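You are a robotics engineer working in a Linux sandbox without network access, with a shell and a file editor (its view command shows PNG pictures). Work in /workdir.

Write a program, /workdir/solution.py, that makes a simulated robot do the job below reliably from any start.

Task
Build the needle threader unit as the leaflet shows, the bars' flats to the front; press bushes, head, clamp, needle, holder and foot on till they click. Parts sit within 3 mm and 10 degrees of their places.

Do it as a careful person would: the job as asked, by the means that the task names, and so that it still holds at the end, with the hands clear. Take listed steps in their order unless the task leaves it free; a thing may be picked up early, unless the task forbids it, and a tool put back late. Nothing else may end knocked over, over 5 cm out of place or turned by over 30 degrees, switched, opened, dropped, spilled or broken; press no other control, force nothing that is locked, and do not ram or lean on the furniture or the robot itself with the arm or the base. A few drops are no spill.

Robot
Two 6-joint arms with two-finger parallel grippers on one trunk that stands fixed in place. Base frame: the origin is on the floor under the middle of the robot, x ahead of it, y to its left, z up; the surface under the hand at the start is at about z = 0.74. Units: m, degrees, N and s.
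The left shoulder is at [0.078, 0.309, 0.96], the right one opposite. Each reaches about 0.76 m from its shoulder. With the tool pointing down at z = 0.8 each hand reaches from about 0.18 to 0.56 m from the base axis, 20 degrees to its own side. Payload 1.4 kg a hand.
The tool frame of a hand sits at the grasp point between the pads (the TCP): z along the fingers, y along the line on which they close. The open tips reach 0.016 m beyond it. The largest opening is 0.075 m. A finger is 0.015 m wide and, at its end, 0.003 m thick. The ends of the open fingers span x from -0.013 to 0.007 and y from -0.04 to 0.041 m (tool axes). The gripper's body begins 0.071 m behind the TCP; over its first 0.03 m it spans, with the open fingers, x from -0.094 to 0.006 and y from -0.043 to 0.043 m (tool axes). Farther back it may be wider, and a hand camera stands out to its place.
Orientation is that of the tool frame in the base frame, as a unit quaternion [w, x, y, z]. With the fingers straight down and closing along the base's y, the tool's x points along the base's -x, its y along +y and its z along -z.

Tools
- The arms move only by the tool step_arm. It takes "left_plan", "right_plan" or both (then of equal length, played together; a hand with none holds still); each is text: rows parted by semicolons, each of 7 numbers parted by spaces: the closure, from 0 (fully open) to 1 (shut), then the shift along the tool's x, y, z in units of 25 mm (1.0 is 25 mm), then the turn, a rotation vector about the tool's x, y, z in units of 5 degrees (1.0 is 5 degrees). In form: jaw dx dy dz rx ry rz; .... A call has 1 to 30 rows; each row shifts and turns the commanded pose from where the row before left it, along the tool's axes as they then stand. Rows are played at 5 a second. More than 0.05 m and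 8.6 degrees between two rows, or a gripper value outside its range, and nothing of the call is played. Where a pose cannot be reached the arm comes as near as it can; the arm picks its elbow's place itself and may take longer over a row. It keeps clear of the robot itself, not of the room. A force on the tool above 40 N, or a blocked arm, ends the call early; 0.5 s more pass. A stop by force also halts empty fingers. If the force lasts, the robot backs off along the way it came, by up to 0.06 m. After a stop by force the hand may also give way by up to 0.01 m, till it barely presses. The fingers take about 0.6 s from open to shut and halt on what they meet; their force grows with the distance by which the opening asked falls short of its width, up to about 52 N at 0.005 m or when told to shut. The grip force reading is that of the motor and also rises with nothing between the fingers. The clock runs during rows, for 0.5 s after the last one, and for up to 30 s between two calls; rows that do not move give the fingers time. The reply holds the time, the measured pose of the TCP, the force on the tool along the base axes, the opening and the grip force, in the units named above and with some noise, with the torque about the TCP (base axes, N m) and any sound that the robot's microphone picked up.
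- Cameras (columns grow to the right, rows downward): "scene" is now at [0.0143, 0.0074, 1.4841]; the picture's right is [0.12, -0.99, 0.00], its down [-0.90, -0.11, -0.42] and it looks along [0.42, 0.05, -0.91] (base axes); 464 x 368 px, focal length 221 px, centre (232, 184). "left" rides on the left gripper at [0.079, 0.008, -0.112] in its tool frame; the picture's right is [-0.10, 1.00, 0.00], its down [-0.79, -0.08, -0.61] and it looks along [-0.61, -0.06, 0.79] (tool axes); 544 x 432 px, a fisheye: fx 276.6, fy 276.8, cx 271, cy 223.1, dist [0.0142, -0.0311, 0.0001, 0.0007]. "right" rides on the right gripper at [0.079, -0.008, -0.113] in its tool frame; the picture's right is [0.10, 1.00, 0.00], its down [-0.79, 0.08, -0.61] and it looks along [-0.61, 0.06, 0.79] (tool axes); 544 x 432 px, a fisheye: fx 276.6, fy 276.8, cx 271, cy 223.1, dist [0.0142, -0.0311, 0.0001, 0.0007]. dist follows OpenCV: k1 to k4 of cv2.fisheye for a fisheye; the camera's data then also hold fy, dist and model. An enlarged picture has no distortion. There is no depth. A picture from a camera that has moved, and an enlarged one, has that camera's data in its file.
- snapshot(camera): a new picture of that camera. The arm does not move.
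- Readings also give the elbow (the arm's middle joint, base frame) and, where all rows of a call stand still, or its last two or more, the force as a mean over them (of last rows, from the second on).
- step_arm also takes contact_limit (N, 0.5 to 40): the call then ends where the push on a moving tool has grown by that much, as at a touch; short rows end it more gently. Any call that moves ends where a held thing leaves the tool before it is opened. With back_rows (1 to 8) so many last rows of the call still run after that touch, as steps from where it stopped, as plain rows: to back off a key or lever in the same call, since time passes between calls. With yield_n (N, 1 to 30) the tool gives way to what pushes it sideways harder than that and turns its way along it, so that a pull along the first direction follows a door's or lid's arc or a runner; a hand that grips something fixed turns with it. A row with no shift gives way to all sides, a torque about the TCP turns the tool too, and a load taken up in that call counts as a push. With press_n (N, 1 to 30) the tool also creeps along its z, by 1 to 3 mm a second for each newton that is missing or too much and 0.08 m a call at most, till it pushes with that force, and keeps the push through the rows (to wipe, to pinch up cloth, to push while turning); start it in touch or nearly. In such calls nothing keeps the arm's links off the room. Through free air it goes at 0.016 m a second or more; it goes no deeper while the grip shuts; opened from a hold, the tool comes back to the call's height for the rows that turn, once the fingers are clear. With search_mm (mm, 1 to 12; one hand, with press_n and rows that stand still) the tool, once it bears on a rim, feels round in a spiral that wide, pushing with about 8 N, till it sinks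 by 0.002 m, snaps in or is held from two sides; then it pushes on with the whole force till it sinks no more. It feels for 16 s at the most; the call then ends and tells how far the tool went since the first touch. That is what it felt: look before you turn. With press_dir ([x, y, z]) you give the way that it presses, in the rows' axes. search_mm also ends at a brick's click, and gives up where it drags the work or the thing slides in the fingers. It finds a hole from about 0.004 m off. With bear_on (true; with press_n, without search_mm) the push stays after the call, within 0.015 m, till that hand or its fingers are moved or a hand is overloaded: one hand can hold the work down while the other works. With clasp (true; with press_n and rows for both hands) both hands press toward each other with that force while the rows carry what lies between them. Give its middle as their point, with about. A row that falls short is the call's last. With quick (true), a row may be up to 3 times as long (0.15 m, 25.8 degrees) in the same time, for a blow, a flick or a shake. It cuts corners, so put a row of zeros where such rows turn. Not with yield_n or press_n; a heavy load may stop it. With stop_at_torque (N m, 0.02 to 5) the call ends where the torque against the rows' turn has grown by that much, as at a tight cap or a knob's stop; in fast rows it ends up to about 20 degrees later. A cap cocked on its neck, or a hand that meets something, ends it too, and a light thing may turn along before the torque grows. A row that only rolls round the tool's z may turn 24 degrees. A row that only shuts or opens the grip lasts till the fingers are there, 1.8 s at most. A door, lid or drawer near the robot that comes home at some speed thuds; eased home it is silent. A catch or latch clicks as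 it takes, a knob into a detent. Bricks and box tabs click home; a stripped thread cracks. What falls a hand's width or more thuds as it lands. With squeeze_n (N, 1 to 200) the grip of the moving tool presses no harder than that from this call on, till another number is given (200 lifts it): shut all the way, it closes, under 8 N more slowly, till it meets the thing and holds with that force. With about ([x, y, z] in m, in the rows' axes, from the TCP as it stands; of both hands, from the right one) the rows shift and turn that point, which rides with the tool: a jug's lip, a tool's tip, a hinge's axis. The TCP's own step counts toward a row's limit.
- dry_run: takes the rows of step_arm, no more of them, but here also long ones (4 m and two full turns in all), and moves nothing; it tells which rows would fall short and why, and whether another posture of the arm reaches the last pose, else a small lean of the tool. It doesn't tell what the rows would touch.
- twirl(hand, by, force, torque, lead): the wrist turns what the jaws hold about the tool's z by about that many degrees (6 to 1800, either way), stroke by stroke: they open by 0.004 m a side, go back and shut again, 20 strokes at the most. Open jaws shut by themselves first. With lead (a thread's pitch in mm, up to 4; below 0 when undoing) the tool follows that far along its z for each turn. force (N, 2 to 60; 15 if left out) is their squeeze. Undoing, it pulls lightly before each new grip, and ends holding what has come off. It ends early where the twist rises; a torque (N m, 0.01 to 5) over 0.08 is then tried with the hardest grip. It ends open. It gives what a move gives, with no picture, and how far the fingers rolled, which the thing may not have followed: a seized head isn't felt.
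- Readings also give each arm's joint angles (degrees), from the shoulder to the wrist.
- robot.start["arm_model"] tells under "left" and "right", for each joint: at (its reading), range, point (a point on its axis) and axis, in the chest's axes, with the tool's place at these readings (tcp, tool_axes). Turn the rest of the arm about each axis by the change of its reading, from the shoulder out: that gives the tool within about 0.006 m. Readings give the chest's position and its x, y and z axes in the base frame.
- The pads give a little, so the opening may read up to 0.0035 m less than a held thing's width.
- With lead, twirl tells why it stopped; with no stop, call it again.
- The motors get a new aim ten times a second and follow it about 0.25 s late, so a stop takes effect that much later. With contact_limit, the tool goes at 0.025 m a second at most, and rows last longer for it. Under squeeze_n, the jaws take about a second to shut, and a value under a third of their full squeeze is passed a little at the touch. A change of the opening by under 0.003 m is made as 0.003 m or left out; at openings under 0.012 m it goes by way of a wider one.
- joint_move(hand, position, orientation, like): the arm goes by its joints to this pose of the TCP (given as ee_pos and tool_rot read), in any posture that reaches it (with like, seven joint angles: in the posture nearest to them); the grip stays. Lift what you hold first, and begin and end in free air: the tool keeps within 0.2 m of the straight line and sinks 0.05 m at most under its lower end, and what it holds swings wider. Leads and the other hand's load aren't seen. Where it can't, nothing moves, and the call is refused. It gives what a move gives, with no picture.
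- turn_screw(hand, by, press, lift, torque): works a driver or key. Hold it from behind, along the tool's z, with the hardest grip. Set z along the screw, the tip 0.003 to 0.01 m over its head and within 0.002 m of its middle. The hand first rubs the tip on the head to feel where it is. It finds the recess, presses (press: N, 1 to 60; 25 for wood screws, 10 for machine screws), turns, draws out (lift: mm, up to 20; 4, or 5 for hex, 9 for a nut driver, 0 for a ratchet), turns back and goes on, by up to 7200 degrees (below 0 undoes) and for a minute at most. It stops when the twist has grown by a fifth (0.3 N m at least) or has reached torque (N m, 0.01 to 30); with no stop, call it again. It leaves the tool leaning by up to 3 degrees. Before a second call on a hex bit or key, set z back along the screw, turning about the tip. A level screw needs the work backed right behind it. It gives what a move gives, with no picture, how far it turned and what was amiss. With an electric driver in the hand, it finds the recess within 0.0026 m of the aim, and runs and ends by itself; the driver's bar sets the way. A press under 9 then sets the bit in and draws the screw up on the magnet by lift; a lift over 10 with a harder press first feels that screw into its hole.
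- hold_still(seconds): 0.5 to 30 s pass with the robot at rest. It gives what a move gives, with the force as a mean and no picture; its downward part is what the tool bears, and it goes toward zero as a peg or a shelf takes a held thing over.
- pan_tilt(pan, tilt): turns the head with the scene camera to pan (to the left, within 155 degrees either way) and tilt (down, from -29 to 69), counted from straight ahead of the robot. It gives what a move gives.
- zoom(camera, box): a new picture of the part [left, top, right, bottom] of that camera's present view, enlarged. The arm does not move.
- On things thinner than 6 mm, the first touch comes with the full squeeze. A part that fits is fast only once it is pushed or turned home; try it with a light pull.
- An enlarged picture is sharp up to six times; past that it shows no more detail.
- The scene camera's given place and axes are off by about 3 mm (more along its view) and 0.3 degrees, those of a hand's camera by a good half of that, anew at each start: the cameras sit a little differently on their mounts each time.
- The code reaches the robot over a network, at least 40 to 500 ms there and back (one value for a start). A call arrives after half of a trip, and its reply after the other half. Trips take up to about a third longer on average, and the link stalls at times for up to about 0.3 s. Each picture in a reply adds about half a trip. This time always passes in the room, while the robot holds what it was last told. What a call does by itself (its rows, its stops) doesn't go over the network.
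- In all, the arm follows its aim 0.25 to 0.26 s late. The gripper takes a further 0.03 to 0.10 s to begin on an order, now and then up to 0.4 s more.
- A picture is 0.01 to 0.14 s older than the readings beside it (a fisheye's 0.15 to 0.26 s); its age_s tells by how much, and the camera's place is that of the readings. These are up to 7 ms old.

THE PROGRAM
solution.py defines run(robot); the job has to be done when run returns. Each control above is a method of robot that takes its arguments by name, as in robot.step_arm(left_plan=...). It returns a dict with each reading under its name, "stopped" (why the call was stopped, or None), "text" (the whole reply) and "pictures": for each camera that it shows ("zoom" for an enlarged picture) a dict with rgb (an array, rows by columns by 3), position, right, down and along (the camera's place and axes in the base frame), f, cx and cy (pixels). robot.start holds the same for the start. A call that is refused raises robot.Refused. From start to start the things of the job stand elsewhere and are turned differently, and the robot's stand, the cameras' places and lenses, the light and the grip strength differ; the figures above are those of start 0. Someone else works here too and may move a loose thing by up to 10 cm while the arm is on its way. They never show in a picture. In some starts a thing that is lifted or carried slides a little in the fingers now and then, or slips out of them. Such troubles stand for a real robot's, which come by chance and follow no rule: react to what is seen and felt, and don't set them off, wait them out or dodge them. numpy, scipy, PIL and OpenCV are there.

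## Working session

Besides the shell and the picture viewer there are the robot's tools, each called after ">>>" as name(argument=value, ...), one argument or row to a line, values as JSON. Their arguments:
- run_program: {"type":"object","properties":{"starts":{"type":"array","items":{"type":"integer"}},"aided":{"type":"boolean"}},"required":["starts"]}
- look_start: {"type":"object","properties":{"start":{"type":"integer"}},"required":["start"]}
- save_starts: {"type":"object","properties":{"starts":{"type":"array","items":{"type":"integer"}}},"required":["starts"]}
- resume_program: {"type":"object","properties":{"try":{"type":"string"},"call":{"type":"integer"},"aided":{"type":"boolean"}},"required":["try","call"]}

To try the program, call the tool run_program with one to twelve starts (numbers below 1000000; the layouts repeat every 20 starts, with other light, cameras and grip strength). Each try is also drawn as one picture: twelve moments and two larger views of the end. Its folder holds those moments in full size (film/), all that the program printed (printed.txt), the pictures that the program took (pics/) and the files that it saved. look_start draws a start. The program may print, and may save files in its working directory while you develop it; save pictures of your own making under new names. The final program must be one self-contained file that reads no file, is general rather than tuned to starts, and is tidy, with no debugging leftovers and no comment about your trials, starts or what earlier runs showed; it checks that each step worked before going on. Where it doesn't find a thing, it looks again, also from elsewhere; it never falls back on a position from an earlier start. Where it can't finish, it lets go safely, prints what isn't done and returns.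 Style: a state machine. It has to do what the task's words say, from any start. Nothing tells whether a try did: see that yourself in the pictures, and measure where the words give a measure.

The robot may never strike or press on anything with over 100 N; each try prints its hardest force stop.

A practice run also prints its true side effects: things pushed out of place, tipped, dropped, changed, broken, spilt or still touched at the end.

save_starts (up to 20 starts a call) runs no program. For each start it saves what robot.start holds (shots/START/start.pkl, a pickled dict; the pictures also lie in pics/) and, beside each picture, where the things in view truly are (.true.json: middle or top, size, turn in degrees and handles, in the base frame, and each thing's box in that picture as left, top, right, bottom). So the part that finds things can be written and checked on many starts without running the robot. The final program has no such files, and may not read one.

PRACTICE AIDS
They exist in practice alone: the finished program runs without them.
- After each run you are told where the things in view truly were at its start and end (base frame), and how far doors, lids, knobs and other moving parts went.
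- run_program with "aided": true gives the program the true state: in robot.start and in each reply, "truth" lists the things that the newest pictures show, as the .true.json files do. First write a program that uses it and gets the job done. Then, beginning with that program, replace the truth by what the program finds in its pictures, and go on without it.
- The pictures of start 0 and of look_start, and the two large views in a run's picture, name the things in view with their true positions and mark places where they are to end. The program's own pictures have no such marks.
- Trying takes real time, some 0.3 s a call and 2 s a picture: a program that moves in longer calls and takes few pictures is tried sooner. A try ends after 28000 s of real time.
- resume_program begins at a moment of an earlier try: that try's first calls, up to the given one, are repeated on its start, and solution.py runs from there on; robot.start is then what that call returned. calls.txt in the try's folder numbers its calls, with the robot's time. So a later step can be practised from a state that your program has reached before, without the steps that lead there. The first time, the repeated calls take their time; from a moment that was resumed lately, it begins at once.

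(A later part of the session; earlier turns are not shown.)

```bash
cd /workdir; cat src/s1*.py src/s2*.py src/s3*.py
```

```text
import re
from itertools import islice, product

import numpy as np
import cv2
from scipy.linalg import block_diag
from scipy.spatial import ConvexHull
from scipy.spatial.transform import Rotation

DEG = np.pi / 180
UP = np.array([0.0, 0.0, 1.0])


# ---------------------------------------------------------------- poses (mm, radians)

def pose(place=(0, 0, 0), axes=None):
    result = np.eye(4)
    result[:3, 3] = place
    if axes is not None:
        result[:3, :3] = axes
    return result


def turn(vector):
    return cv2.Rodrigues(np.array(vector, float))[0]


def inverse(T):
    return pose(-T[:3, :3].T @ T[:3, 3], T[:3, :3].T)


def carry(T, points):
    return np.asarray(points, float) @ T[:3, :3].T + T[:3, 3]


def stepped(T, step):
    """T shifted by step[:3] and turned by step[3:], both in its own axes."""
    return T @ pose(step[:3], turn(step[3:]))


def step_between(A, B):
    D = inverse(A) @ B
    return np.r_[D[:3, 3], Rotation.from_matrix(D[:3, :3]).as_rotvec()]


def raised(T, height):
    return pose(UP * height) @ T


def unit(v):
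    return v / np.maximum(np.linalg.norm(v, axis=-1, keepdims=True), 1e-9)


def spread(shift, degrees):
    """Covariance of a pose from the standard deviations of its shift and its turn."""
    return np.diag(np.r_[np.ones(3) * shift, np.ones(3) * degrees * DEG] ** 2)


# ---------------------------------------------------------------- arm kinematics (side: +1 left, -1 right)

JOINT_RANGE = np.array([[-148, 173], [-88, 118], [38, 175], [-88, 88], [2, 178], [-118, 118]]) * DEG
UPPER_ARM, FOREARM, FOREARM_BEND = 264.0, np.hypot(245, 60), np.arctan2(60, 245)


def about(axis, angle):
    return turn(np.eye(3)[axis] * angle)


def tool_axes(yaw, lean):
    """Fingers down, then leaning forward by lean, then swung about the vertical by yaw (degrees)."""
    return about(2, yaw * DEG) @ about(1, np.pi - lean * DEG)


def joint_frames(side, q):
    """The point and the axis of each joint, and the tool's pose."""
    swing = about(2, q[0])
    out, across = swing[:, 0], swing[:, 1]
    elbow_angle, wrist_angle = q[1] + q[2] - FOREARM_BEND, q[1] + q[2] + q[3] - np.pi / 2
    base = np.array([60.0, 300 * side, 960])
    shoulder = base + 20 * out
    elbow = shoulder + UPPER_ARM * (np.sin(q[1]) * out + np.cos(q[1]) * UP)
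    wrist = elbow + FOREARM * (np.sin(elbow_angle) * out + np.cos(elbow_angle) * UP)
    link = swing @ about(1, wrist_angle)
    centre = wrist + 74 * link[:, 0]
    axes = link @ about(2, np.pi / 2 - q[4]) @ about(0, q[5]) @ about(1, np.pi / 2)
    return (np.array([base, shoulder, elbow, wrist, centre, centre]), np.array([UP, across, across, across, -link[:, 2], axes[:, 2]]),
            pose(centre + axes @ [44, 0, 166.3], axes))


def forward(side, q):
    return joint_frames(side, q)[2]


def jacobian(side, q):
    """Shift and turn of the tool, in base axes, for each joint's turn."""
    points, axes, tool = joint_frames(side, q)
    return np.r_[np.cross(axes, tool[:3, 3] - points).T, axes.T]


def joints(side, T):
    """The joint angles for a tool pose, or None where the arm is too short."""
    centre = carry(T, [-44, 0, -166.3]) - [60, 300 * side, 960]
    swing = np.arctan2(centre[1], centre[0])
    M = about(2, -swing) @ T[:3, :3] @ about(1, -np.pi / 2)
    wrist_angle = np.arctan2(-M[2, 0], M[0, 0])
    out, up = np.hypot(*centre[:2]) - 20 - 74 * np.cos(wrist_angle), centre[2] + 74 * np.sin(wrist_angle)
    cosine = (out ** 2 + up ** 2 - UPPER_ARM ** 2 - FOREARM ** 2) / (2 * UPPER_ARM * FOREARM)
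    if abs(cosine) > 1:
        return None
    bend = np.arccos(cosine)
    shoulder = np.arctan2(out, up) - np.arctan2(FOREARM * np.sin(bend), UPPER_ARM + FOREARM * cosine)
    elbow = bend + FOREARM_BEND
    return np.array([swing, shoulder, elbow, wrist_angle - shoulder - elbow + np.pi / 2, np.arccos(M[1, 0]), np.arctan2(-M[1, 2], M[1, 1])])


def joint_margin(q):
    """How far, in degrees, the joints stay from their stops; q may be None for a pose beyond reach."""
    return -99.0 if q is None else min((q - JOINT_RANGE[:, 0]).min(), (JOINT_RANGE[:, 1] - q).min()) / DEG


# ---------------------------------------------------------------- shapes

class Solid:
    """A convex body lofted through rings of points: its bounding planes and its edges.

    An edge is a row of two ends, the normals of its two faces, how far it lies under the
    surface, and a wire radius. A hollow one is the mouth of a hole and hides nothing.
    """

    def __init__(self, rings, hollow=False):
        rings = np.array(rings, float)
        after = np.roll(rings, -1, axis=1)
        sides = unit(np.cross(after[1:] - rings[:-1], rings[1:] - after[:-1]))
        self.centre = rings.mean((0, 1))
        if np.sum(sides * (rings[:-1] - self.centre)) * (-1 if hollow else 1) < 0:
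            sides = -sides
        axis = rings[-1].mean(0) - rings[0].mean(0)
        caps = [unit(np.cross(r - r.mean(0), a - r.mean(0)).sum(0)) for r, a in zip(rings[[0, -1]], after[[0, -1]])]
        caps = [np.tile(c * np.sign(c @ axis) * s, (rings.shape[1], 1)) for c, s in zip(caps, (-1, 1))]
        faces = np.concatenate([[caps[0]], sides, [caps[1]]])
        sunk = (rings[-1, 0, 2] - rings[..., 2:]) * hollow
        edges = np.concatenate([rings, after, faces[:-1], faces[1:], sunk, 0 * sunk], axis=2)
        if hollow:
            self.edges, self.planes = edges[1:].reshape(-1, 14), None
        else:
            upright = np.concatenate([rings[:-1], rings[1:], np.roll(sides, 1, axis=1), sides, sunk[1:], sunk[1:]], axis=2)
            self.edges = np.concatenate([edges, upright]).reshape(-1, 14)
            normals = np.concatenate([sides.reshape(-1, 3), caps[0][:1], caps[1][:1]])
            self.planes = np.c_[normals, (rings.reshape(-1, 3) @ normals.T).max(0)]
        self.points = rings.reshape(-1, 3)


class Wire:
    """A round wire along a path; only its outline shows."""

    def __init__(self, path, thickness):
        count = len(path) - 1
        self.points, self.planes = path, None
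        self.edges = np.concatenate([np.c_[path[:-1], path[1:], np.zeros((count, 7)), np.full(count, side * thickness / 2)]
                                     for side in (-1, 1)])


def circle(x, y, diameter, sides=24, flat=None):
    """A polygon; with flat, its front is cut off at that distance from the middle."""
    angles = np.arange(sides) * 2 * np.pi / sides
    if flat is not None:
        angles = np.linspace(-1, 1, sides) * np.arccos(-2 * flat / diameter)
    return np.c_[x + diameter / 2 * np.cos(angles), y + diameter / 2 * np.sin(angles)]


def oblong(x0, x1, y0, y1, radius):
    corners = (x1 - radius, y1 - radius), (x0 + radius, y1 - radius), (x0 + radius, y0 + radius), (x1 - radius, y0 + radius)
    count = 5 if radius > 1.2 else 2
    return np.concatenate([np.array(c) + radius * np.c_[np.cos(a), np.sin(a)] for k, c in enumerate(corners)
                           for a in [(k + np.linspace(0, 1, count)) * np.pi / 2]])


def ring_at(outline, z, inset=0.0):
    along = unit(np.roll(outline, -1, axis=0) - outline)
    inward = np.c_[-along[:, 1], along[:, 0]]
    before = np.roll(inward, 1, axis=0)
    outline = outline + inset * (inward + before) / (1 + np.sum(inward * before, axis=1, keepdims=True))
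    return np.c_[outline, np.full(len(outline), z)]


def prism(outline, z0, z1, under=0.0, over=0.0):
    """An upright prism with bevels of those widths under and over it."""
    foot = [ring_at(outline, z0, under), ring_at(outline, z0 + under)] if under else [ring_at(outline, z0)]
    head = [ring_at(outline, z1 - over), ring_at(outline, z1, over)] if over else [ring_at(outline, z1)]
    return Solid(foot + head)


def rod(x, y, diameter, z0, z1, under=0.0, over=0.0, sides=24, flat=None):
    return prism(circle(x, y, diameter, sides, flat), z0, z1, under, over)


def box(x0, x1, y0, y1, z0, z1, radius=0.1, under=0.0, over=0.0):
    return prism(oblong(x0, x1, y0, y1, radius), z0, z1, under, over)


def hole(x, y, diameter, z, bevel, sides=24, flat=None):
    outline = circle(x, y, diameter, sides, flat)
    return Solid([ring_at(outline, z - bevel - 1), ring_at(outline, z - bevel), ring_at(outline, z, -bevel)], hollow=True)


def pin(x, z, diameter, y0, y1):
    """A rod that lies along y."""
    outline = circle(x, z, diameter)
    return Solid([ring_at(outline, y)[:, [0, 2, 1]] for y in (y0, y1)])


def beam(x0, y0, z0, x1, y1, z1, width, height):
    """A bar of oblong section between two points."""
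    ends = np.array([[x0, y0, z0], [x1, y1, z1]], float)
    side = unit(np.cross(UP, ends[1] - ends[0]))
    top = unit(np.cross(ends[1] - ends[0], side))
    return Solid([[end + a * width / 2 * side + b * height / 2 * top for a, b in ((1, 1), (-1, 1), (-1, -1), (1, -1))] for end in ends])


def coil(diameter, thickness, z0, z1, turns, phase):
    t = np.linspace(0, 1, 24 * round(abs(turns)))
    angles = 2 * np.pi * (turns * t + phase)
    return Wire(np.c_[diameter / 2 * np.cos(angles), diameter / 2 * np.sin(angles), z0 + (z1 - z0) * t], thickness)


class Shape:
    """Solids that move as one, with their edges cut into short pieces."""

    def __init__(self, *solids):
        self.solids = solids
        self.blocking = [s for s in solids if s.planes is not None]
        self.points = np.concatenate([s.points for s in solids])
        self.bounds = self.points.min(0), self.points.max(0)
        edges = np.concatenate([s.edges for s in solids])
        counts = np.ceil(np.linalg.norm(edges[:, 3:6] - edges[:, :3], axis=1) / 5).astype(int)
        self.source = np.repeat(np.arange(len(edges)), counts)
        self.share = 1 / counts[self.source]
        self.begin = (np.arange(len(self.source)) - np.repeat(np.cumsum(counts) - counts, counts)) * self.share
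        self.edges = edges[self.source]
        span = self.edges[:, 3:6] - self.edges[:, :3]
        self.edges[:, :3] += span * self.begin[:, None]
        self.edges[:, 3:6] = span * self.share[:, None]
        self.crease = np.sum(self.edges[:, 6:9] * self.edges[:, 9:12], axis=1) < np.cos(35 * DEG)
        self.low = np.array([s.points.min(0) for s in self.blocking]).reshape(-1, 3)
        self.high = np.array([s.points.max(0) for s in self.blocking]).reshape(-1, 3)
        self.dots = self.edges[np.unique(np.round(self.edges[:, :3] / 1.2), axis=0, return_index=True)[1], :3]

    def reaches(self, T, place, distance):
        """Whether the shape's bounds, at pose T, come that near to the place."""
        local = carry(inverse(T), place)
        return np.linalg.norm(local - np.clip(local, *self.bounds)) < distance

    def distance(self, points, limit):
        """About how far the nearest of the points is from the solids, up to the limit."""
        points = points[np.all((points > self.bounds[0] - limit) & (points < self.bounds[1] + limit), axis=1)]
        near = np.all((points > self.low[:, None] - limit) & (points < self.high[:, None] + limit), axis=2)
        return min([limit] + [(points[which] @ solid.planes[:, :3].T - solid.planes[:, 3]).max(1).min()
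                              for solid, which in zip(self.blocking, near) if which.any()])

    def gap(self, other, T, limit):
        """The room, up to the limit, between this shape and another one whose pose in these axes is T."""
        middle = carry(T, (other.bounds[0] + other.bounds[1]) / 2)
        half = np.abs(T[:3, :3]) @ (other.bounds[1] - other.bounds[0]) / 2 + limit
        if np.any((middle - half > self.bounds[1]) | (middle + half < self.bounds[0])):
            return limit
        return min(self.distance(carry(T, other.dots), limit), other.distance(carry(inverse(T), self.dots), limit))

    def hides(self, points, eye):
        """Which of the points this shape hides from the eye (all in its own axes)."""
        hidden = np.zeros(len(points), bool)
        rays = eye - points
        slopes = 1 / np.where(np.abs(rays) < 1e-9, 1e-9, rays)
        a, b = (self.low[:, None] - points) * slopes, (self.high[:, None] - points) * slopes
        near = np.maximum(np.minimum(a, b).max(2), 0) < np.minimum(np.maximum(a, b).min(2), 1)
        for solid, which in zip(self.blocking, near):
            which = np.flatnonzero(which & ~hidden)
            if len(which):
                rate = rays[which] @ solid.planes[:, :3].T
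                reach = (solid.planes[:, 3] - 0.06 - points[which] @ solid.planes[:, :3].T) / np.where(rate == 0, 1e-9, rate)
                hidden[which] = np.where(rate < 0, reach, 0).max(1) < np.where(rate >= 0, reach, 1).min(1)
        return hidden


class Body:
    """Something with a pose in its parent's axes: a part, a hand, a finger, a camera."""

    def __init__(self, name, local, parent=None, shape=None, weight=1.0):
        self.name, self.local, self.parent, self.shape, self.weight = name, local, parent, shape, weight
        self.cov = None

    def world(self):
        return self.local if self.parent is None else self.parent.world() @ self.local

    def rides_on(self, other):
        return self is other or (self.parent is not None and self.parent.rides_on(other))

    def attach(self, parent, cov):
        self.local, self.parent, self.cov = inverse(parent.world()) @ self.world(), parent, cov


# ---------------------------------------------------------------- the kit (mm; x to the rear, y to the left, z up)

TABLE = -13.0
BOARD_HEIGHT = 753.0


def make_shapes():
    return dict(
        mat=Shape(box(-170, 120, -305, 305, -3, 0.2)),
        room=Shape(box(-500, 500, -900, 900, -40, TABLE), box(-175, 125, -310, 310, TABLE, -1), beam(215, -40, 20, 335, -40, 280, 560, 30)),
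        frame=Shape(box(-55, 55, -75, 75, 0.2, 14, 6, 0, 1),
                    box(-21, 34, -32, 42, 14.2, 26, 4, 0, 0.5), box(-21, 34, -32, 42, 26, 35, 4, 0, 0.5),
                    box(31, 42, -32, 42, 14.2, 96, 1, 0, 0.8), box(12, 31, 36, 42, 35, 86.5, 0.5),
                    box(-21, 40, -32, 42, 86.5, 96, 4, 0, 0.8), rod(-8, 32, 4, 96, 130, 0, 0.8),
                    hole(-2, -12, 11.8, 96, 1, 12), hole(17, -12, 11.8, 96, 1, 12), hole(-8, 16, 5.5, 96, 1, 12),
                    hole(-2, -12, 7.75, 35, 1.1, 12, 2.7), hole(17, -12, 7.75, 35, 1.1, 12, 2.7), hole(-8, 16, 5.5, 35, 1, 12, 1.95),
                    rod(24, 12, 6.8, 96, 96.7), rod(24, 34, 6.8, 96, 96.7)),
        stands=Shape(rod(0, -135, 11, 0.2, 8.2), rod(0, -200, 13, 0.2, 8.2), rod(0, -265, 11, 0.2, 8.2), rod(70, 200, 10.5, 0.2, 8.2), rod(0, 225, 9, 0.2, 8.2),
                     rod(-60, -135, 11, 0.2, 8.2), rod(-60, -200, 13, 0.2, 8.2), rod(-60, -265, 13, 0.2, 8.2), rod(-60, 135, 9.2, 0.2, 8.2),
                     rod(0, 135, 9.2, 0.2, 8.2), rod(0, 151, 9, 0.2, 8.2), box(-4, 4, 161, 169, 0.2, 8.2), box(-64, -56, 143, 149, 0.2, 9),
                     box(57, 83, 122, 148, 0.2, 24.2, 3, 0, 0.9), box(57, 83, -148, -122, 0.2, 24.2, 3, 0, 0.9), box(57, 83, -213, -187, 0.2, 24.2, 3, 0, 0.9),
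                     box(-129, -111, -144, -126, 0.2, 8.2, 3, 0, 0.8),
                     box(-133, -107, 122, 148, 0.2, 12.2, 3, 0, 0.8), hole(-120, 135, 12.5, 12.2, 0.9, 12),
                     box(-133, -107, 172, 198, 0.2, 12.2, 3, 0, 0.8), hole(-120, 185, 12.5, 12.2, 0.9, 12)),
        bush=Shape(rod(0, 0, 11.1, 0, 9, 0.6), rod(0, 0, 16, 9, 17, 0.4, 0.4), hole(0, 0, 7.35, 17, 1.25)),
        shaft=Shape(rod(0, 0, 4.8, 0, 109, 0.5, 0.3, 12, 1.6), rod(0, 0, 3.5, 109, 117.6, 0, 0.5, 12, 1.1)),
        needle_bar=Shape(rod(0, 0, 7, 0, 122, 0.6, 0.4, 12, 2.4), rod(0, 0, 5.2, 122, 130.5, 0, 0.6, 12, 1.7)),
        presser_bar=Shape(rod(0, 0, 7, 0, 156, 0.6, 0.4, 12, 2.4), rod(0, 0, 5.2, 156, 164.5, 0, 0.6, 12, 1.7)),
        oil_ring=Shape(rod(0, 0, 14, 0, 7, 0.6, 0.7), hole(0, 0, 7.5, 7, 0.8)),
        presser_collar=Shape(rod(0, 0, 14, 0, 8, 0.4, 0.4), hole(0, 0, 7.4, 8, 0.8)),
        stop_collar=Shape(rod(0, 0, 11, 0, 8, 0.4, 0.4), hole(0, 0, 5.2, 8, 0.8)),
        presser_spring=Shape(coil(11.3, 1.2, 0.6, 33.4, 9.5, 0.5)),
        return_spring=Shape(coil(8.85, 0.9, 0.5, 21.5, 7.5, 0.5)),
        lever=Shape(box(-6.3, 6.3, -6.5, 21.5, 0, 8, 6, 0.4, 0.5), box(-6, 6, 20.5, 36, 0, 9.8, 1.3, 1, 1), hole(0, 0, 5.55, 8, 0.6, 12), hole(0, 16, 5, 8, 0.6, 12)),
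        head=Shape(rod(0, 0, 8.8, 0, 11.9, 0.3, 0.3), box(-3.4, 2.9, 3.6, 15, 0.9, 12, 0.8, 0.7, 0.7), box(-1.3, 1.4, -13.2, -4, 1.4, 8.2),
                   beam(-0.6, -12, 4.6, 12.8, -19.8, 4.6, 2.6, 6.4), box(7.5, 13.4, -22.4, -17.7, 8, 11.8), box(-4.4, -2.6, -12.3, -7.1, 5, 10.8)),
        clamp=Shape(box(-5, 5, -6.5, 6.5, 0, 9, 1.3, 0.3, 0.3), box(-5, 5, -6.5, 6.5, 9, 17.9, 1.3, 0, 0.3), hole(0, 0, 2.4, 17.9, 1.6, 8),
                    pin(0, 12.9, 4, -13.4, -6.5), pin(0, 12.9, 7.1, -18.5, -13.4)),
        needle=Shape(rod(0, 0, 2, 0, 12.7, 0.2, 0.3), rod(0, 0, 1, 12.7, 37.7, 0, 0.4)),
        holder=Shape(box(-6, 6, -6, 6, 0, 9, 1, 0.4, 0), box(-12.9, 5.9, -6, 6, 9, 14, 0.7, 0.4, 0.5), rod(-7.5, 0, 6, 14, 19.5, 0, 0.6, 12, 2),
                     box(5.8, 9.5, -2, 2, 4, 13, 0.5, 0.4, 0.4)),
        foot=Shape(box(-5.5, 5.5, -5.9, 5.9, 0, 7, 1), box(-6.7, 10.7, -7.8, 7.8, 7, 8.7), box(-15.9, -6.6, 2.5, 7.8, 7, 8.7), box(-15.9, -6.6, -7.8, -2.5, 7, 8.7),
                   beam(-15.5, 5.15, 8, -21.1, 5.15, 4.8, 5.2, 2), beam(-15.5, -5.15, 8, -21.1, -5.15, 4.8, 5.2, 2)),
    )


class Part(Body):
    """A part of the unit and how it is handled.

    home and seat: where its origin, the foot of its axis, is on the board and in the frame
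    onto: what carries it; entry: the height of its origin when the two first meet
    grip: where the fingers' lowest corner goes; width: what they then hold
    yaws: the directions from which it may be gripped, or None for a round part
    lift: the rise that frees it from its stand; press: the push (N) that sends it home with a click, if any
    """

    def __init__(self, name, home, seat, onto, entry, grip, width, yaws=None, lift=18, press=0):
        super().__init__(name, np.eye(4))
        self.home, self.seat, self.onto, self.gate = home, pose(seat), onto, entry - seat[2]
        self.grip, self.width, self.yaws, self.lift, self.press = np.array(grip, float), width, yaws, lift, press
        self.faint = 'spring' in name       # its coils are hard to tell apart in a picture
        self.proof = 0.12 if self.faint else 0.25       # the share of its edges that must show
        self.squeeze = 20 if self.faint or name == 'oil ring' else 200
        self.known, self.done, self.failures = False, False, []

    def put(self, parent, local):
        """Takes the part to be on its stand, where its place is well known, or, with no parent, to lie loose."""
        self.parent, self.local, self.known = parent, local, True
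        self.cov = spread([0.15, 0.15, 0.05], 0.5) if parent else lying_spread(local, 3, 8)


def make_parts():
    """The parts in the leaflet's order."""
    bar, square, across = range(-32, 33, 8), (0,), (-90, 90)
    return [
        Part('rear bush', None, (17, -12, 87), 'frame', 96, (0, 0, 11.2), 16, press=27),
        Part('front bush', None, (-2, -12, 87), 'frame', 96, (0, 0, 11.2), 16, press=27),
        Part('presser bar', (70, -200, 0.2), (17, -12, 26), 'frame', 104, (0, 0, 90), 7, bar, lift=34),
        Part('needle bar', (70, -135, 0.2), (-2, -12, 26), 'frame', 104, (0, 0, 86), 7, bar, lift=34),
        Part('shaft', (70, 135, 0.2), (-8, 16, 26), 'frame', 96, (0, 0, 92), 4.8, bar, lift=34),
        Part('presser spring', (0, -200, 8.2), (17, -12, 104), 'presser bar', 190.5, (0, 0, 16), 12.5, lift=30),
        Part('return spring', (70, 200, 8.2), (-8, 16, 96), 'shaft', 143.5, (0, 0, 8), 9.8, lift=25),
        Part('oil ring', (0, -135, 8.2), (-2, -12, 104), 'needle bar', 156.5, (0, 0, 1.3), 14),
        Part('lever', (0, 135, 8.2), (-8, 16, 118), 'shaft', 143.5, (0, 14.75, -1), 42.5, square),
        Part('presser collar', (0, -265, 8.2), (17, -12, 138), 'presser bar', 190.5, (0, 0, 1.3), 14),
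        Part('stop collar', (0, 225, 8.2), (-8, 16, 126), 'shaft', 143.5, (0, 0, 1.6), 11),
        Part('head', (-60, 135, 8.2), (-8, 16, 135), 'shaft', 143.5, (0, 0, 2), 8.8, across, press=23),
        Part('clamp', (-60, -135, 8.2), (-2, -12, 148), 'needle bar', 156.5, (0, -6, 6), 25, square, press=23),
        Part('needle', (-120, -135, 0.2), (-2, -12, 158.3), 'clamp', 166, (0, 0, 10.4), 2, (*square, *across), press=17),
        Part('holder', (-60, -200, 8.2), (17, -12, 182), 'presser bar', 190.5, (0, 0, 2), 12, square, press=23),
        Part('foot', (-60, -265, 8.2), (9.5, -12, 196), 'holder', 201.5, (0, 0, 1.6), 15.6, square, press=23),
    ]
```

```bash
cd /workdir; cat src/s4*.py
```

```text
# ---------------------------------------------------------------- pictures and edge fitting

def camera_pose(picture):
    axes = np.column_stack([picture['right'], picture['down'], picture['along']])
    return pose(np.array(picture['position']) * 1000, Rotation.from_matrix(axes).as_matrix())


class View:
    """One picture, tied to the body of the camera that took it."""

    BINS = 12

    def __init__(self, picture, camera, offset=None):
        self.camera, self.offset = camera, np.eye(4) if offset is None else offset
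        self.rgb = np.asarray(picture['rgb'])
        self.image = self.rgb.astype(np.float32)
        self.size = np.array(self.rgb.shape[1::-1])
        self.focal = np.array([picture['f'], picture.get('fy', picture['f'])])
        self.centre = np.array([picture['cx'], picture['cy']])
        self.dist = picture.get('dist')
        self.spacing = 3.0 if self.focal[0] < 400 else 6.0
        self.maps = {}

    def world(self):
        return self.camera.world() @ self.offset

    def project(self, points):
        local = carry(inverse(self.world()), points)
        if self.dist is None:
            return self.centre + self.focal * local[..., :2] / np.maximum(local[..., 2:], 1e-3)
        off_axis = np.linalg.norm(local[..., :2], axis=-1, keepdims=True) + 1e-9
        angle = np.minimum(np.arctan2(off_axis, local[..., 2:]), 1.35)
        bent = angle * np.polyval(np.r_[self.dist[::-1], 1], angle ** 2)
        return self.centre + self.focal * local[..., :2] * bent / off_axis

    def rays(self, pixels):
        plane = (np.asarray(pixels, float) - self.centre) / self.focal
        if self.dist is not None:
            plane = cv2.fisheye.undistortPoints(plane.reshape(-1, 1, 2), np.eye(3), np.array(self.dist)).reshape(plane.shape)
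        return unit(np.concatenate([plane, np.ones_like(plane[..., :1])], axis=-1)) @ self.world()[:3, :3].T

    def on_level(self, pixels, height):
        eye, rays = self.world()[:3, 3], self.rays(pixels)
        return eye + rays * (height - eye[2]) / np.minimum(rays[..., 2:], -1e-3)

    def contains(self, pixels, margin=4):
        inside = np.all((pixels > margin) & (pixels < self.size - margin), axis=-1)
        if self.dist is not None:
            inside &= np.linalg.norm((pixels - self.centre) / self.focal, axis=-1) < 1.0
        return inside

    def takes_in(self, body):
        """Whether some of the body may be in the picture."""
        points = carry(body.world(), body.shape.dots[::5])
        return np.any(self.contains(self.project(points), -60) & ((points - self.world()[:3, 3]) @ self.world()[:3, 2] > 0))

    def box_round(self, places, width, shape=1.0):
        """A box for an enlargement: at least so wide, round the places, and shape times as high as wide."""
        pixels = np.clip(self.project(np.reshape(places, (-1, 3))), 0, self.size)
        size = min(max(width, np.ptp(pixels, axis=0).max() + 0.6 * width), self.size.min()) * np.array([1, shape])
        corner = np.clip((pixels.min(0) + pixels.max(0) - size) / 2, 0, self.size - size).astype(int)
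        return [int(v) for v in (*corner, *(corner + size))]

    def cover(self, bodies, rim=0):
        """A mask of the pixels that the bodies cover, widened by a rim."""
        mask = np.zeros(self.rgb.shape[:2], np.uint8)
        for body in bodies:
            for solid in body.shape.solids:
                cv2.fillConvexPoly(mask, cv2.convexHull(self.project(carry(body.world(), solid.points)).clip(-3000, 3000).astype(np.int32)), 1)
        return cv2.dilate(mask, np.ones((rim + 1, rim + 1)))

    def outline(self, body):
        """Evenly spaced points on those edges of the body that face the camera."""
        shape, T = body.shape, body.world()
        eye = carry(inverse(T), self.world()[:3, 3])
        start, span = shape.edges[:, :3], shape.edges[:, 3:6]
        sight = eye - start
        first, second = (np.einsum('ij,ij->i', sight, shape.edges[:, k:k + 3]) > 0 for k in (6, 9))
        which = np.flatnonzero((first != second) | (first & shape.crease) | (shape.edges[:, 13] != 0))
        ends = self.project(carry(T, np.stack([start[which], start[which] + span[which]])))
        lengths = np.linalg.norm(ends[1] - ends[0], axis=1) * self.contains(ends, -30).all(0)
        total = np.cumsum(lengths)
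        marks = np.arange(self.spacing / 2, lengths.sum(), self.spacing)
        index = np.searchsorted(total, marks)
        fraction, which = 1 - (total[index] - marks) / lengths[index], which[index]
        points = start[which] + span[which] * fraction[:, None]
        points += unit(np.cross(span[which], sight[which])) * shape.edges[which, 13:]
        rim = first[which] != second[which]
        return dict(points=carry(T, points), along=unit(span[which]) @ T[:3, :3].T, sunk=shape.edges[which, 12],
                    weight=body.weight * np.where(rim, 1.0, 0.6), piece=which, fraction=fraction)

    def samples(self, bodies, obstacles):
        """The visible edge points of the bodies; 'owner' tells whose each is."""
        parts = [self.outline(body) for body in bodies]
        found = {key: np.concatenate([p[key] for p in parts]) for key in parts[0]}
        found['owner'] = np.repeat(np.arange(len(bodies)), [len(p['sunk']) for p in parts])
        keep = self.contains(self.project(found['points']))
        origins = found['points'] + found['sunk'][:, None] * UP
        for other in obstacles:
            back = inverse(other.world())
            keep[keep] = ~other.shape.hides(carry(back, origins[keep]), carry(back, self.world()[:3, 3]))
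        return {key: value[keep] for key, value in found.items()}

    def linearise(self, points, along, riders, free):
        """Pixels of the points, their edge normals, and how the pixels follow steps of the free bodies."""
        pixels = self.project(points)
        rate = np.stack([self.project(points + 0.01 * e) - pixels for e in np.eye(3)], axis=2) / 0.01
        tangent = unit(np.einsum('nij,nj->ni', rate, along))
        columns = []
        for body, rides in zip(free, riders):
            T = body.world()
            sign = rides.astype(float) - self.camera.rides_on(body)
            spin = np.cross((points - T[:3, 3])[:, None], rate)
            columns.append(np.concatenate([rate @ T[:3, :3], spin @ T[:3, :3]], axis=2) * sign[:, None, None])
        return pixels, np.c_[-tangent[:, 1], tangent[:, 0]], np.concatenate(columns or [rate[..., :0]], axis=2)

    def edges_across(self, pixels, normals, reach):
        """Offsets and strengths (0 to 1) of the picture's edges along the normals through the pixels."""
        offsets = np.arange(-reach - 2, reach + 3, dtype=np.float32)
        tangents = np.c_[normals[:, 1], -normals[:, 0]]
        lines = []
        for side in np.array([-0.4, 0, 0.4]) * self.spacing:
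            grid = ((pixels + side * tangents - 0.5)[:, None] + normals[:, None] * offsets[:, None]).astype(np.float32)
            lines.append(cv2.remap(self.image, grid, None, cv2.INTER_CUBIC, borderMode=cv2.BORDER_REPLICATE))
        mean = sum(lines) / 3
        across = np.linalg.norm(mean[:, 2:] - mean[:, :-2], axis=2) / 2
        lengthwise = np.linalg.norm(lines[2] - lines[0], axis=2)[:, 2:-2] / (0.8 * self.spacing)
        before, middle, after = across[:, :-2], across[:, 1:-1], across[:, 2:]
        peak = (middle > before) & (middle >= after)
        shift = 0.5 * (before - after) / np.minimum(before - 2 * middle + after, -1e-6)
        clear = np.maximum(middle - 1.5 * lengthwise, 0) ** 2 * 121 / (mean[:, 2:-2].mean(2).clip(0) + 12)
        return offsets[2:-2] + np.clip(shift, -0.5, 0.5), peak * clear / (clear + 60)

    @staticmethod
    def bins(normals):
        return np.round(np.arctan2(normals[:, 1], normals[:, 0]) / np.pi * View.BINS).astype(int) % View.BINS

    def closeness(self, width):
        """For each direction, a map of how near an edge of that direction is, less what chance gives."""
        if 'edges' not in self.maps:
            dx, dy = (cv2.Scharr(22 * np.sqrt(self.image + 12), cv2.CV_32F, *order) / 32 for order in ((1, 0), (0, 1)))
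            strongest = np.argmax(dx * dx + dy * dy, axis=2)[..., None]
            dx, dy = (np.take_along_axis(d, strongest, 2)[..., 0] for d in (dx, dy))
            found = cv2.Canny((dx * 16).astype(np.int16), (dy * 16).astype(np.int16), 60, 100, L2gradient=True) > 0
            angle = np.arctan2(dy, dx) / np.pi * self.BINS
            self.maps['edges'] = [cv2.distanceTransform((~(found & (np.abs((angle - k + self.BINS / 2) % self.BINS - self.BINS / 2) < 1)))
                                                        .astype(np.uint8), cv2.DIST_L2, 3) for k in range(self.BINS)]
        if width not in self.maps:
            near = [np.maximum(1 - d / (2 * width), 0) for d in self.maps['edges']]
            window = (int(10 * width) | 1,) * 2
            self.maps[width] = np.stack([n - 0.7 * cv2.blur(n, window) for n in near])
        return self.maps[width]


class Fit:
    """Moves the free bodies, within their covariances, till the model's edges lie on the pictures' edges."""

    def __init__(self, views, bodies, obstacles, free):
        self.views, self.bodies, self.obstacles, self.free = views, bodies, obstacles, free
        self.priors = [body.local for body in free]
        self.resample()

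    def resample(self):
        self.sets = []
        for view in self.views:
            found = view.samples(self.bodies, self.obstacles)
            frames = np.array([inverse(body.world()) for body in self.bodies])[found['owner']]
            found['points'] = np.einsum('nij,nj->ni', frames[:, :3, :3], found['points']) + frames[:, :3, 3]
            found['along'] = np.einsum('nij,nj->ni', frames[:, :3, :3], found['along'])
            found['weight'] /= np.sqrt(1 + np.bincount(found['owner'])[found['owner']] / 60)
            if len(found['owner']):
                self.sets.append((view, found))

    def linearise(self, view, found):
        frames = np.array([body.world() for body in self.bodies])[found['owner']]
        points = np.einsum('nij,nj->ni', frames[:, :3, :3], found['points']) + frames[:, :3, 3]
        along = np.einsum('nij,nj->ni', frames[:, :3, :3], found['along'])
        riders = [np.array([body.rides_on(f) for body in self.bodies])[found['owner']] for f in self.free]
        return view.linearise(points, along, riders, self.free)

    def prior(self):
        """The free bodies' offsets from their priors, and the inverse of their joint covariance."""
        information = np.zeros((6 * len(self.free),) * 2)
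        for k, body in enumerate(self.free):
            information[6 * k:6 * k + 6, 6 * k:6 * k + 6] = np.linalg.inv(body.cov)
        return np.concatenate([step_between(p, body.local) for p, body in zip(self.priors, self.free)]), information

    def move(self, step):
        for k, body in enumerate(self.free):
            body.local = stepped(body.local, step[6 * k:6 * k + 6])

    def solve(self, loose=()):
        """Searches as widely as the covariances call for, then refines; the loose bodies are freed for that last part."""
        cov = block_diag(*(body.cov for body in self.free))
        blur = max([0] + [np.sqrt(np.percentile(np.einsum('nij,jk,nik->n', rates, cov, rates), 80))
                          for rates in (self.linearise(view, found)[2] for view, found in self.sets)])
        if blur > 2:
            self.search([width for width in (24, 12, 6) if width < 0.9 * blur] + [3])
        self.free, self.priors = self.free + list(loose), self.priors + [body.local for body in loose]
        self.refine([4, 3, 2, 1.5, 1, 1] if loose else [3, 2, 1.5, 1, 1])

    def search(self, widths, count=1500):
        """A coarse-to-fine random search of the whole prior, for poses that are many pixels off."""
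        random = np.random.default_rng(0)
        offset, information = self.prior()
        terms, stiffness = [], 0
        for view, found in self.sets:
            pixels, normals, rates = self.linearise(view, found)
            pick = random.permutation(len(pixels))[:400]
            bins = View.bins(normals[pick])
            terms.append((view, pixels[pick].astype(np.float32), rates[pick].astype(np.float32), bins, found['weight'][pick]))
            across = np.einsum('ni,nij->nj', normals, rates)
            stiffness = stiffness + across.T @ across / len(across) / len(self.sets)
        if not terms:
            return
        steps = random.multivariate_normal(-offset, np.linalg.inv(information), 2 * count)
        for width in np.repeat(widths, 2):
            score = -0.25 * np.einsum('ni,ij,nj->n', steps + offset, information, steps + offset)
            for view, pixels, rates, bins, weight in terms:
                u, v = (np.clip(pixels[:, k] + steps.astype(np.float32) @ rates[:, k].T, 0, view.size[k] - 1).astype(int) for k in (0, 1))
                score += view.closeness(width)[bins, v, u] @ weight * 100 / (weight.sum() + 30)
            best = steps[np.argsort(-score)[:count // 25]]
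            jitter = np.linalg.inv(4 * information + 8 * stiffness / width ** 2)
            steps = np.r_[best, np.repeat(best, 24, axis=0) + random.multivariate_normal(0 * offset, jitter, 24 * len(best))]
        self.move(steps[0])
        self.resample()

    def refine(self, widths):
        """Gauss-Newton with soft matches that narrow from width to width."""
        for width in widths:
            offset, information = self.prior()
            terms = []
            for view, found in self.sets:
                pixels, normals, rates = self.linearise(view, found)
                terms.append((np.einsum('ni,nij->nj', normals, rates), found['weight'],
                              *view.edges_across(pixels, normals, int(3 * width + 1))))
            step, total = 0 * offset, information
            for _ in range(4):
                total, pull = information.copy(), -information @ offset
                for rates, weight, places, strengths in terms:
                    match = strengths * np.exp(-0.5 * ((places - (rates @ step)[:, None]) / width) ** 2)
                    match *= (weight / (match.sum(1) + 0.15) / max(width, 1.0) ** 2)[:, None]
                    total += (rates.T * match.sum(1)) @ rates
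                    pull += rates.T @ (match * places).sum(1)
                step = np.linalg.solve(total, pull)
            self.move(step)
        self.cov = np.linalg.inv(total)

    def support(self, bodies, step=None):
        """The share of those bodies' visible edges that the pictures show, beyond chance, and their number.

        With a step of the free bodies, only the edges count that it would shift.
        """
        hits, chance, count = 0.0, 0.0, 0
        for view, found in self.sets:
            pixels, normals, rates = self.linearise(view, found)
            mine = np.array([body in bodies for body in self.bodies])[found['owner']]
            if step is not None:
                mine &= np.abs(np.einsum('ij,ij->i', normals, rates @ step)) > 2
            if mine.any():
                places, strengths = view.edges_across(pixels[mine], normals[mine], 12)
                hits += np.minimum((strengths * (np.abs(places) < 1.25)).sum(1), 1).sum()
                chance += strengths.sum() / 10
                count += mine.sum()
        return (hits - chance) / max(count - chance, 1), count
```

```bash
cd /workdir; cat src/s5*.py
```

```text
# ---------------------------------------------------------------- the hands

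OPENING = 75.0
STIFFNESS = np.array([80, 80, 80, 10, 10, 10]) * 1000.0         # N mm per radian
LAG = np.array([[0.48, 1.45, 0.85, 1.15, 1.25, 0.8], [0.48, 1.85, 1.35, 1.2, 1.25, 0.9]]) * DEG    # how far a sliding joint trails its aim, each way
TUG = np.array([[0.7, 1.8, 1.55, 1.75, 1.5, 1.15], [0.7, 2.3, 1.7, 1.8, 1.5, 1.1]]) * DEG        # the tug of one row that just breaks it loose
SCATTER = np.array([0.08, 0.13, 0.13, 0.14, 0.1, 0.08]) * DEG     # how much the step that follows a tug varies
BACKLASH = np.array([0.1, 0, 0, 0, 0.06, 0.03]) * DEG
FLEX = 0.04                                                      # the share of a motor's pull that shows in its reading alone
FINGER_SECTIONS = ((15.5, -3.6, 6.2, 0, 3), (4.4, -15, 6.3, 0, 4.9), (-11.7, -32, 6.3, 0.4, 7.7), (-52, -75, 7, 2.7, 23.8), (-68, -88, 7, 2.7, 24))


def drag(q):
    """How the joints' friction compares with the usual: the shoulder's grows with its load."""
    return 1 + np.eye(6)[1] * 0.75 * (np.sin(q[1]) - 0.45)


def finger_shape(sign):
    rings = [[(x, sign * y, z) for x, y in ((back, inner), (front, inner), (front, outer), (back, outer))]
             for z, back, front, inner, outer in FINGER_SECTIONS]
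    return Shape(Solid(rings[:3]), Solid(rings[2:]))


def palm_shape(side):
    """The gripper's body, the wrist and the camera on its stalk."""
    return Shape(box(-96, 8, -46, 46, -105, -69), box(-83, 0, -39, 39, -215, -105),
                 box(62, 96, 7 * side - 16, 7 * side + 16, -134, -100), beam(-10, 7 * side, -170, 79, 7 * side, -122, 20, 20))


class ArmErrors:
    """A Kalman filter for how the hand's true pose differs from the one that the motors report.

    Its state: joint offsets, joint sag, a twist of the tool, a shift of the base, and a
    remainder that fades as the hand moves on.
    """

    REMAINDER = spread(1.2, 0.3)

    def __init__(self, side):
        self.side, self.state, self.last = side, np.zeros(30), None
        self.cov = block_diag(np.eye(6) * (1.5 * DEG) ** 2, np.eye(6) * (0.7 * DEG) ** 2, spread(6, 3), spread(4, 0.3), self.REMAINDER)

    def fade(self, T):
        step = np.full(6, np.inf) if self.last is None else step_between(self.last, T)
        return np.exp(-np.linalg.norm(step[:3]) / 400 - np.linalg.norm(step[3:]) / 1.5)

    def true_pose(self, q):
        offsets, sag, twist, base, remainder = self.state.reshape(5, 6)
        bent = forward(self.side, q + offsets + sag * jacobian(self.side, q)[2] / 400)
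        return stepped(stepped(np.eye(4), base) @ bent, twist + remainder * self.fade(forward(self.side, q)))

    def joints_for(self, T):
        """The readings at which the hand truly has this pose, or None beyond its reach."""
        read = T
        for _ in range(3):
            q = joints(self.side, read)
            if q is None:
                return None
            read = read @ inverse(self.true_pose(q)) @ T
        return joints(self.side, read)

    def doubt(self):
        """Allows for a knock: the board may have slid, or the arm have shifted in its play."""
        self.cov[18:, 18:] += block_diag(spread([8, 8, 0.5], [0.05, 0.05, 1]), spread(3, 0.7))

    def predict(self, q):
        """Carries the filter to these readings; gives the covariance of the hand's pose."""
        T, J = forward(self.side, q), jacobian(self.side, q)
        fade, self.last = self.fade(T), T
        scale = np.r_[np.ones(24), np.full(6, fade)]
        self.state, self.cov = self.state * scale, self.cov * np.outer(scale, scale)
        back = block_diag(T[:3, :3].T, T[:3, :3].T)
        play = back @ J * (0.6 * BACKLASH + 0.025 * DEG)
        self.cov[24:, 24:] += (1 - fade ** 2) * self.REMAINDER + spread(0.15, 0.05) + play @ play.T
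        base = np.block([[np.eye(3), np.cross(np.eye(3), T[:3, 3]).T], [np.zeros((3, 3)), np.eye(3)]])
        self.rates = np.c_[back @ J, back @ J * J[2] / 400, np.eye(6), back @ base, np.eye(6)]
        return self.rates @ self.cov @ self.rates.T

    def correct(self, q, seen, cov):
        """Takes in the pose and covariance that a fit made of the predicted ones."""
        before = self.rates @ self.cov @ self.rates.T
        gain = self.cov @ self.rates.T @ np.linalg.inv(before)
        for _ in range(3):
            self.state = self.state + gain @ step_between(self.true_pose(q), seen)
        self.cov = self.cov - gain @ (before - cov) @ gain.T


class Interrupted(Exception):
    """A call to the robot ended before its last row."""


class Hand:
    """One arm, steered in joint angles, with its gripper and camera."""

    def __init__(self, robot, name):
        self.robot, self.name, self.side = robot, name, 1 if name == 'left' else -1
        self.errors = ArmErrors(self.side)
        self.tool = Body(name, np.eye(4), None, palm_shape(self.side))
        self.fingers = [Body('finger', np.eye(4), self.tool, finger_shape(sign)) for sign in (1, -1)]
        self.screens = self.fingers + [Body('palm', np.eye(4), self.tool, Shape(box(-100, 12, -52, 52, -105, -66)))]
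        self.rest = joints(self.side, pose((250, 520 * self.side, 1000), tool_axes(45 * self.side, 10)))
        self.lag, self.tug = LAG.copy(), TUG.copy()
        self.closure, self.aim = 0.0, None
        self.clicks = 0     # push fits heard going home, less those heard coming out
        self.take(robot.start)
        self.mount = inverse(forward(self.side, self.q)) @ camera_pose(robot.start['pictures'][name])
        self.camera = Body('camera', self.mount, self.tool)
        self.lens = View(robot.start['pictures'][name], self.camera)

    # readings

    def take(self, reply):
        """Takes in a reply; the joint angles are coarse, so the tool's position refines them."""
        self.posture = reply[self.name + '_joint angles']
        mirror = np.array([1, 0, 0, 0, 1, 1]) * (self.side > 0)
        angles = (np.delete(self.posture, 2) * (1 - 2 * mirror) + 180 * mirror * np.eye(6)[4]) * DEG
        J, miss = jacobian(self.side, angles)[:3], np.array(reply[self.name + '_ee_pos']) * 1000 - forward(self.side, angles)[:3, 3]
        self.locate(angles + J.T @ np.linalg.solve(J @ J.T + np.eye(3) * 150 ** 2, miss))
        self.gap = reply[self.name + '_finger_gap'] * 1000
        sounds = ''.join(re.findall('heard:.*', reply.get('text', '')))
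        self.clicks += len(re.findall('click|snap', sounds)) - sounds.count('pop')
        self.force = np.array(reply.get(self.name + '_mean force', reply[self.name + '_force']))
        self.fingers[0].local, self.fingers[1].local = pose((0, self.gap / 2, 0)), pose((0, -self.gap / 2, 0))

    def locate(self, reading):
        """Takes in the angles that the motors report; with no aim known, the aim is taken to be there."""
        self.aim = reading if self.aim is None else self.aim
        pull = self.aim - reading
        self.q = reading - FLEX * pull - BACKLASH * np.clip(pull / (0.35 * LAG[0]), -1, 1)
        self.tool.local = self.errors.true_pose(self.q)
        self.misread = inverse(self.tool.local) @ forward(self.side, reading)

    def margin(self, T):
        """How far, in degrees, the joints stay from their stops when the hand has this pose."""
        return joint_margin(joints(self.side, T @ self.misread))

    def view(self, box=None):
        """A new picture, whole or enlarged."""
        if box is None:
            picture = self.robot.snapshot(camera=self.name)['pictures'][self.name]
        else:
            picture = self.robot.zoom(camera=self.name, box=box)['pictures']['zoom']
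        self.locate(joints(self.side, camera_pose(picture) @ inverse(self.mount)))
        return View(picture, self.camera)

    def calibrate(self):
        """Finds how the camera sits on its mount from the outlines of the fingers."""
        self.camera.cov = spread([1.5, 1.5, 3], 0.17)
        for gap in (45, 14):
            self.open_to(gap)
            self.wait(0.5)
            fit = Fit([self.view([172, 160, 372, 360])], self.fingers, self.fingers, [self.camera])
            fit.solve()
            self.camera.cov = fit.cov + spread(0.1, 0.01)

    # calls

    def play(self, aims, **options):
        """Sends one row for each of the joint aims."""
        rows = []
        for aim in aims:
            aim = np.clip(aim, JOINT_RANGE[:, 0] + DEG, JOINT_RANGE[:, 1] - DEG)
            step = step_between(forward(self.side, self.aim), forward(self.side, aim))
            count = int(max(np.linalg.norm(step[:3]) / 40, np.linalg.norm(step[3:]) / (6.5 * DEG))) + 1
            poses = [forward(self.side, q) for q in np.linspace(self.aim, aim, count + 1)]
            rows += [step_between(*pair) / np.repeat([25, 5 * DEG], 3) for pair in zip(poses, poses[1:])]
            self.aim = aim
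        astray = False
        for first in range(0, len(rows), 30):
            plan = '; '.join(' '.join(f'{value:.5f}' for value in (self.closure, *row)) for row in rows[first:first + 30])
            reply = self.robot.step_arm(**{self.name + '_plan': plan}, **options)
            self.aim = None if reply['stopped'] else self.aim
            self.take(reply)
            if reply['stopped']:
                self.wait(0.5)
                self.jump(self.q)
                raise Interrupted(reply['stopped'])
            astray |= 'out of reach' in reply['text']
        if astray:
            self.jump(self.q)

    def wait(self, seconds):
        self.take(self.robot.hold_still(seconds=seconds))

    def jump(self, q):
        """Goes to these joint angles by the robot's own path, which also settles where its aim is."""
        T = forward(self.side, q)
        x, y, z, w = Rotation.from_matrix(T[:3, :3]).as_quat()
        reply = self.robot.joint_move(hand=self.name, position=list(T[:3, 3] / 1000), orientation=[w, x, y, z], like=list(self.posture))
        self.aim = q
        self.take(reply)

    def open_to(self, gap):
        self.closure = float(np.clip(1 - gap / OPENING, 0, 1))
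        self.play([self.aim] * 3)

    def grip(self, force):
        self.closure = 1.0
        self.play([self.aim] * 7, squeeze_n=force)

    # motions

    def lead(self, change, q):
        """How far ahead the joints must aim to make this change."""
        return np.where(change > 0, *self.lag) * drag(q) * np.clip(change / (0.3 * DEG), -1, 1)

    def leg(self, start, end, pace):
        """Aims that ease the joints from start to end, at about pace mm a row."""
        step = step_between(forward(self.side, start), forward(self.side, end))
        count = int(max(np.linalg.norm(step[:3]), 250 * np.abs(end - start).max()) / pace) + 2
        shares = np.linspace(0, 1, count + 1)
        lead = self.lead(end - start, end)
        return [start + 0.8 * self.lead(end - start, start)] + [start + lead + (end - start) * (s + s * s * (3 - 2 * s)) / 2 for s in shares[1:]] + [end + lead]

    def learn(self, change, end):
        """Corrects the lags by how far short of its end a free motion stopped."""
        for row, sign in enumerate((1, -1)):
            self.lag[row] = np.clip(self.lag[row] + 0.45 * sign * (end - self.q) * (sign * change > 0.4 * DEG), 0.4 * LAG[row], 1.8 * LAG[row])

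    def travel(self, path, pace=20):
        """Follows the path and comes to rest at its end."""
        starts = [self.q] + path[:-1]
        aims = [aim for start, end in zip(starts, path) for aim in self.leg(start, end, pace)]
        self.play(aims + [aims[-1], path[-1] + 0.3 * (aims[-1] - path[-1])])
        self.learn(path[-1] - starts[-1], path[-1])

    def slide(self, goal, pace=5, free=True):
        """Goes to the goal in a straight line."""
        start = self.tool.local
        step = step_between(start, goal)
        count = int(max(np.linalg.norm(step[:3]), 200 * np.linalg.norm(step[3:])) / pace) + 2
        path = [self.errors.joints_for(stepped(start, step * share)) for share in np.linspace(0, 1, count + 1)]
        if any(q is None for q in path):
            raise Interrupted('out of reach')
        leads = self.lead(np.diff(path, axis=0) * count, path[-1])
        aims = [path[0] + 0.8 * leads[0], *(path[1:] + leads)]
        self.play(aims + [aims[-1], aims[-1], path[-1] + 0.3 * leads[-1]])
        if free:
            self.learn(path[-1] - path[0], path[-1])

    def miss(self, goal, point):
        """What the hand lacks of the goal at a point (tool axes), and how each joint moves it there."""
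        T, J = self.tool.local, jacobian(self.side, self.q)
        J[:3] += np.cross(J[3:].T, T[:3, :3] @ point).T
        return np.r_[carry(goal, point) - carry(T, point), T[:3, :3] @ step_between(T, goal)[3:]], J

    def jerk(self, change):
        """The offsets of the aims, for one row, that shift the joints by this little."""
        return np.sign(change) * np.where(change > 0, *self.tug) * drag(self.q) + change / 0.85

    def nudge(self, change):
        """Shifts the joints a little by a short tug, and learns from the outcome how hard to tug."""
        base = self.q
        self.play([base + self.jerk(change), base + change, base + change])
        if np.abs(self.q - base - change).max() > 2.5 * DEG:
            return self.jump(self.q)
        short = (change - self.q + base) * np.sign(change)
        more = np.where(short > 0.75 * np.abs(change), 0.3 * DEG + 0.5 * short, 0.6 * short)
        self.tug = np.clip(self.tug + np.array([change > 0, change < 0]) * more, 0.5 * TUG, 2 * TUG)

    def settle(self, goal, point, slack, twist=2.5):
        """Nudges a point of the hand to where the goal has it; gives how far it was off, counted in slacks.

        The columns of slack span the error that may stay; twist is the turn about the vertical that may stay, in degrees.
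        """
        scale = block_diag(np.linalg.inv(slack), np.diag(1 / (np.array([1.4, 1.4, twist]) * DEG)))
        first = np.linalg.norm(scale @ self.miss(goal, point)[0])
        for attempt in range(14):
            wanted, rates = (scale @ term for term in self.miss(goal, point))
            choices = []
            for subset in range(1, 64):
                used = rates * (subset >> np.arange(6) & 1)
                change = np.linalg.lstsq(used, wanted, rcond=None)[0]
                noise = np.linalg.norm(used, axis=0) * (SCATTER + 0.1 * np.abs(change))
                choices.append((np.sum((used @ change - wanted) ** 2) + 0.5 * noise @ noise, change * (np.abs(change) > 0.05 * DEG)))
            left, change = min(choices, key=lambda choice: choice[0])
            if wanted @ wanted < max(1 + attempt / 10, left + 0.2) or not change.any():
                break
            self.nudge(change * min(0.9, 1.5 * DEG / np.abs(change).max()))
        return first

    def wiggle(self, radius):
        """Stirs the fingertips round a small square with the wrist, while the aims' push goes on."""
        base = self.aim
        steps = [self.jerk(np.eye(6)[joint] * sign * radius / lever) for sign in (1, -1, 0.3) for joint, lever in ((3, 240), (4, 180))]
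        self.play([aim for step in steps for aim in (base + step, base)] + [base])

    def pushing(self, point, force):
        """The offsets of the joints' aims that make a point of the hand push straight down."""
        return -force * self.miss(self.tool.local, point)[1][2] / STIFFNESS
```

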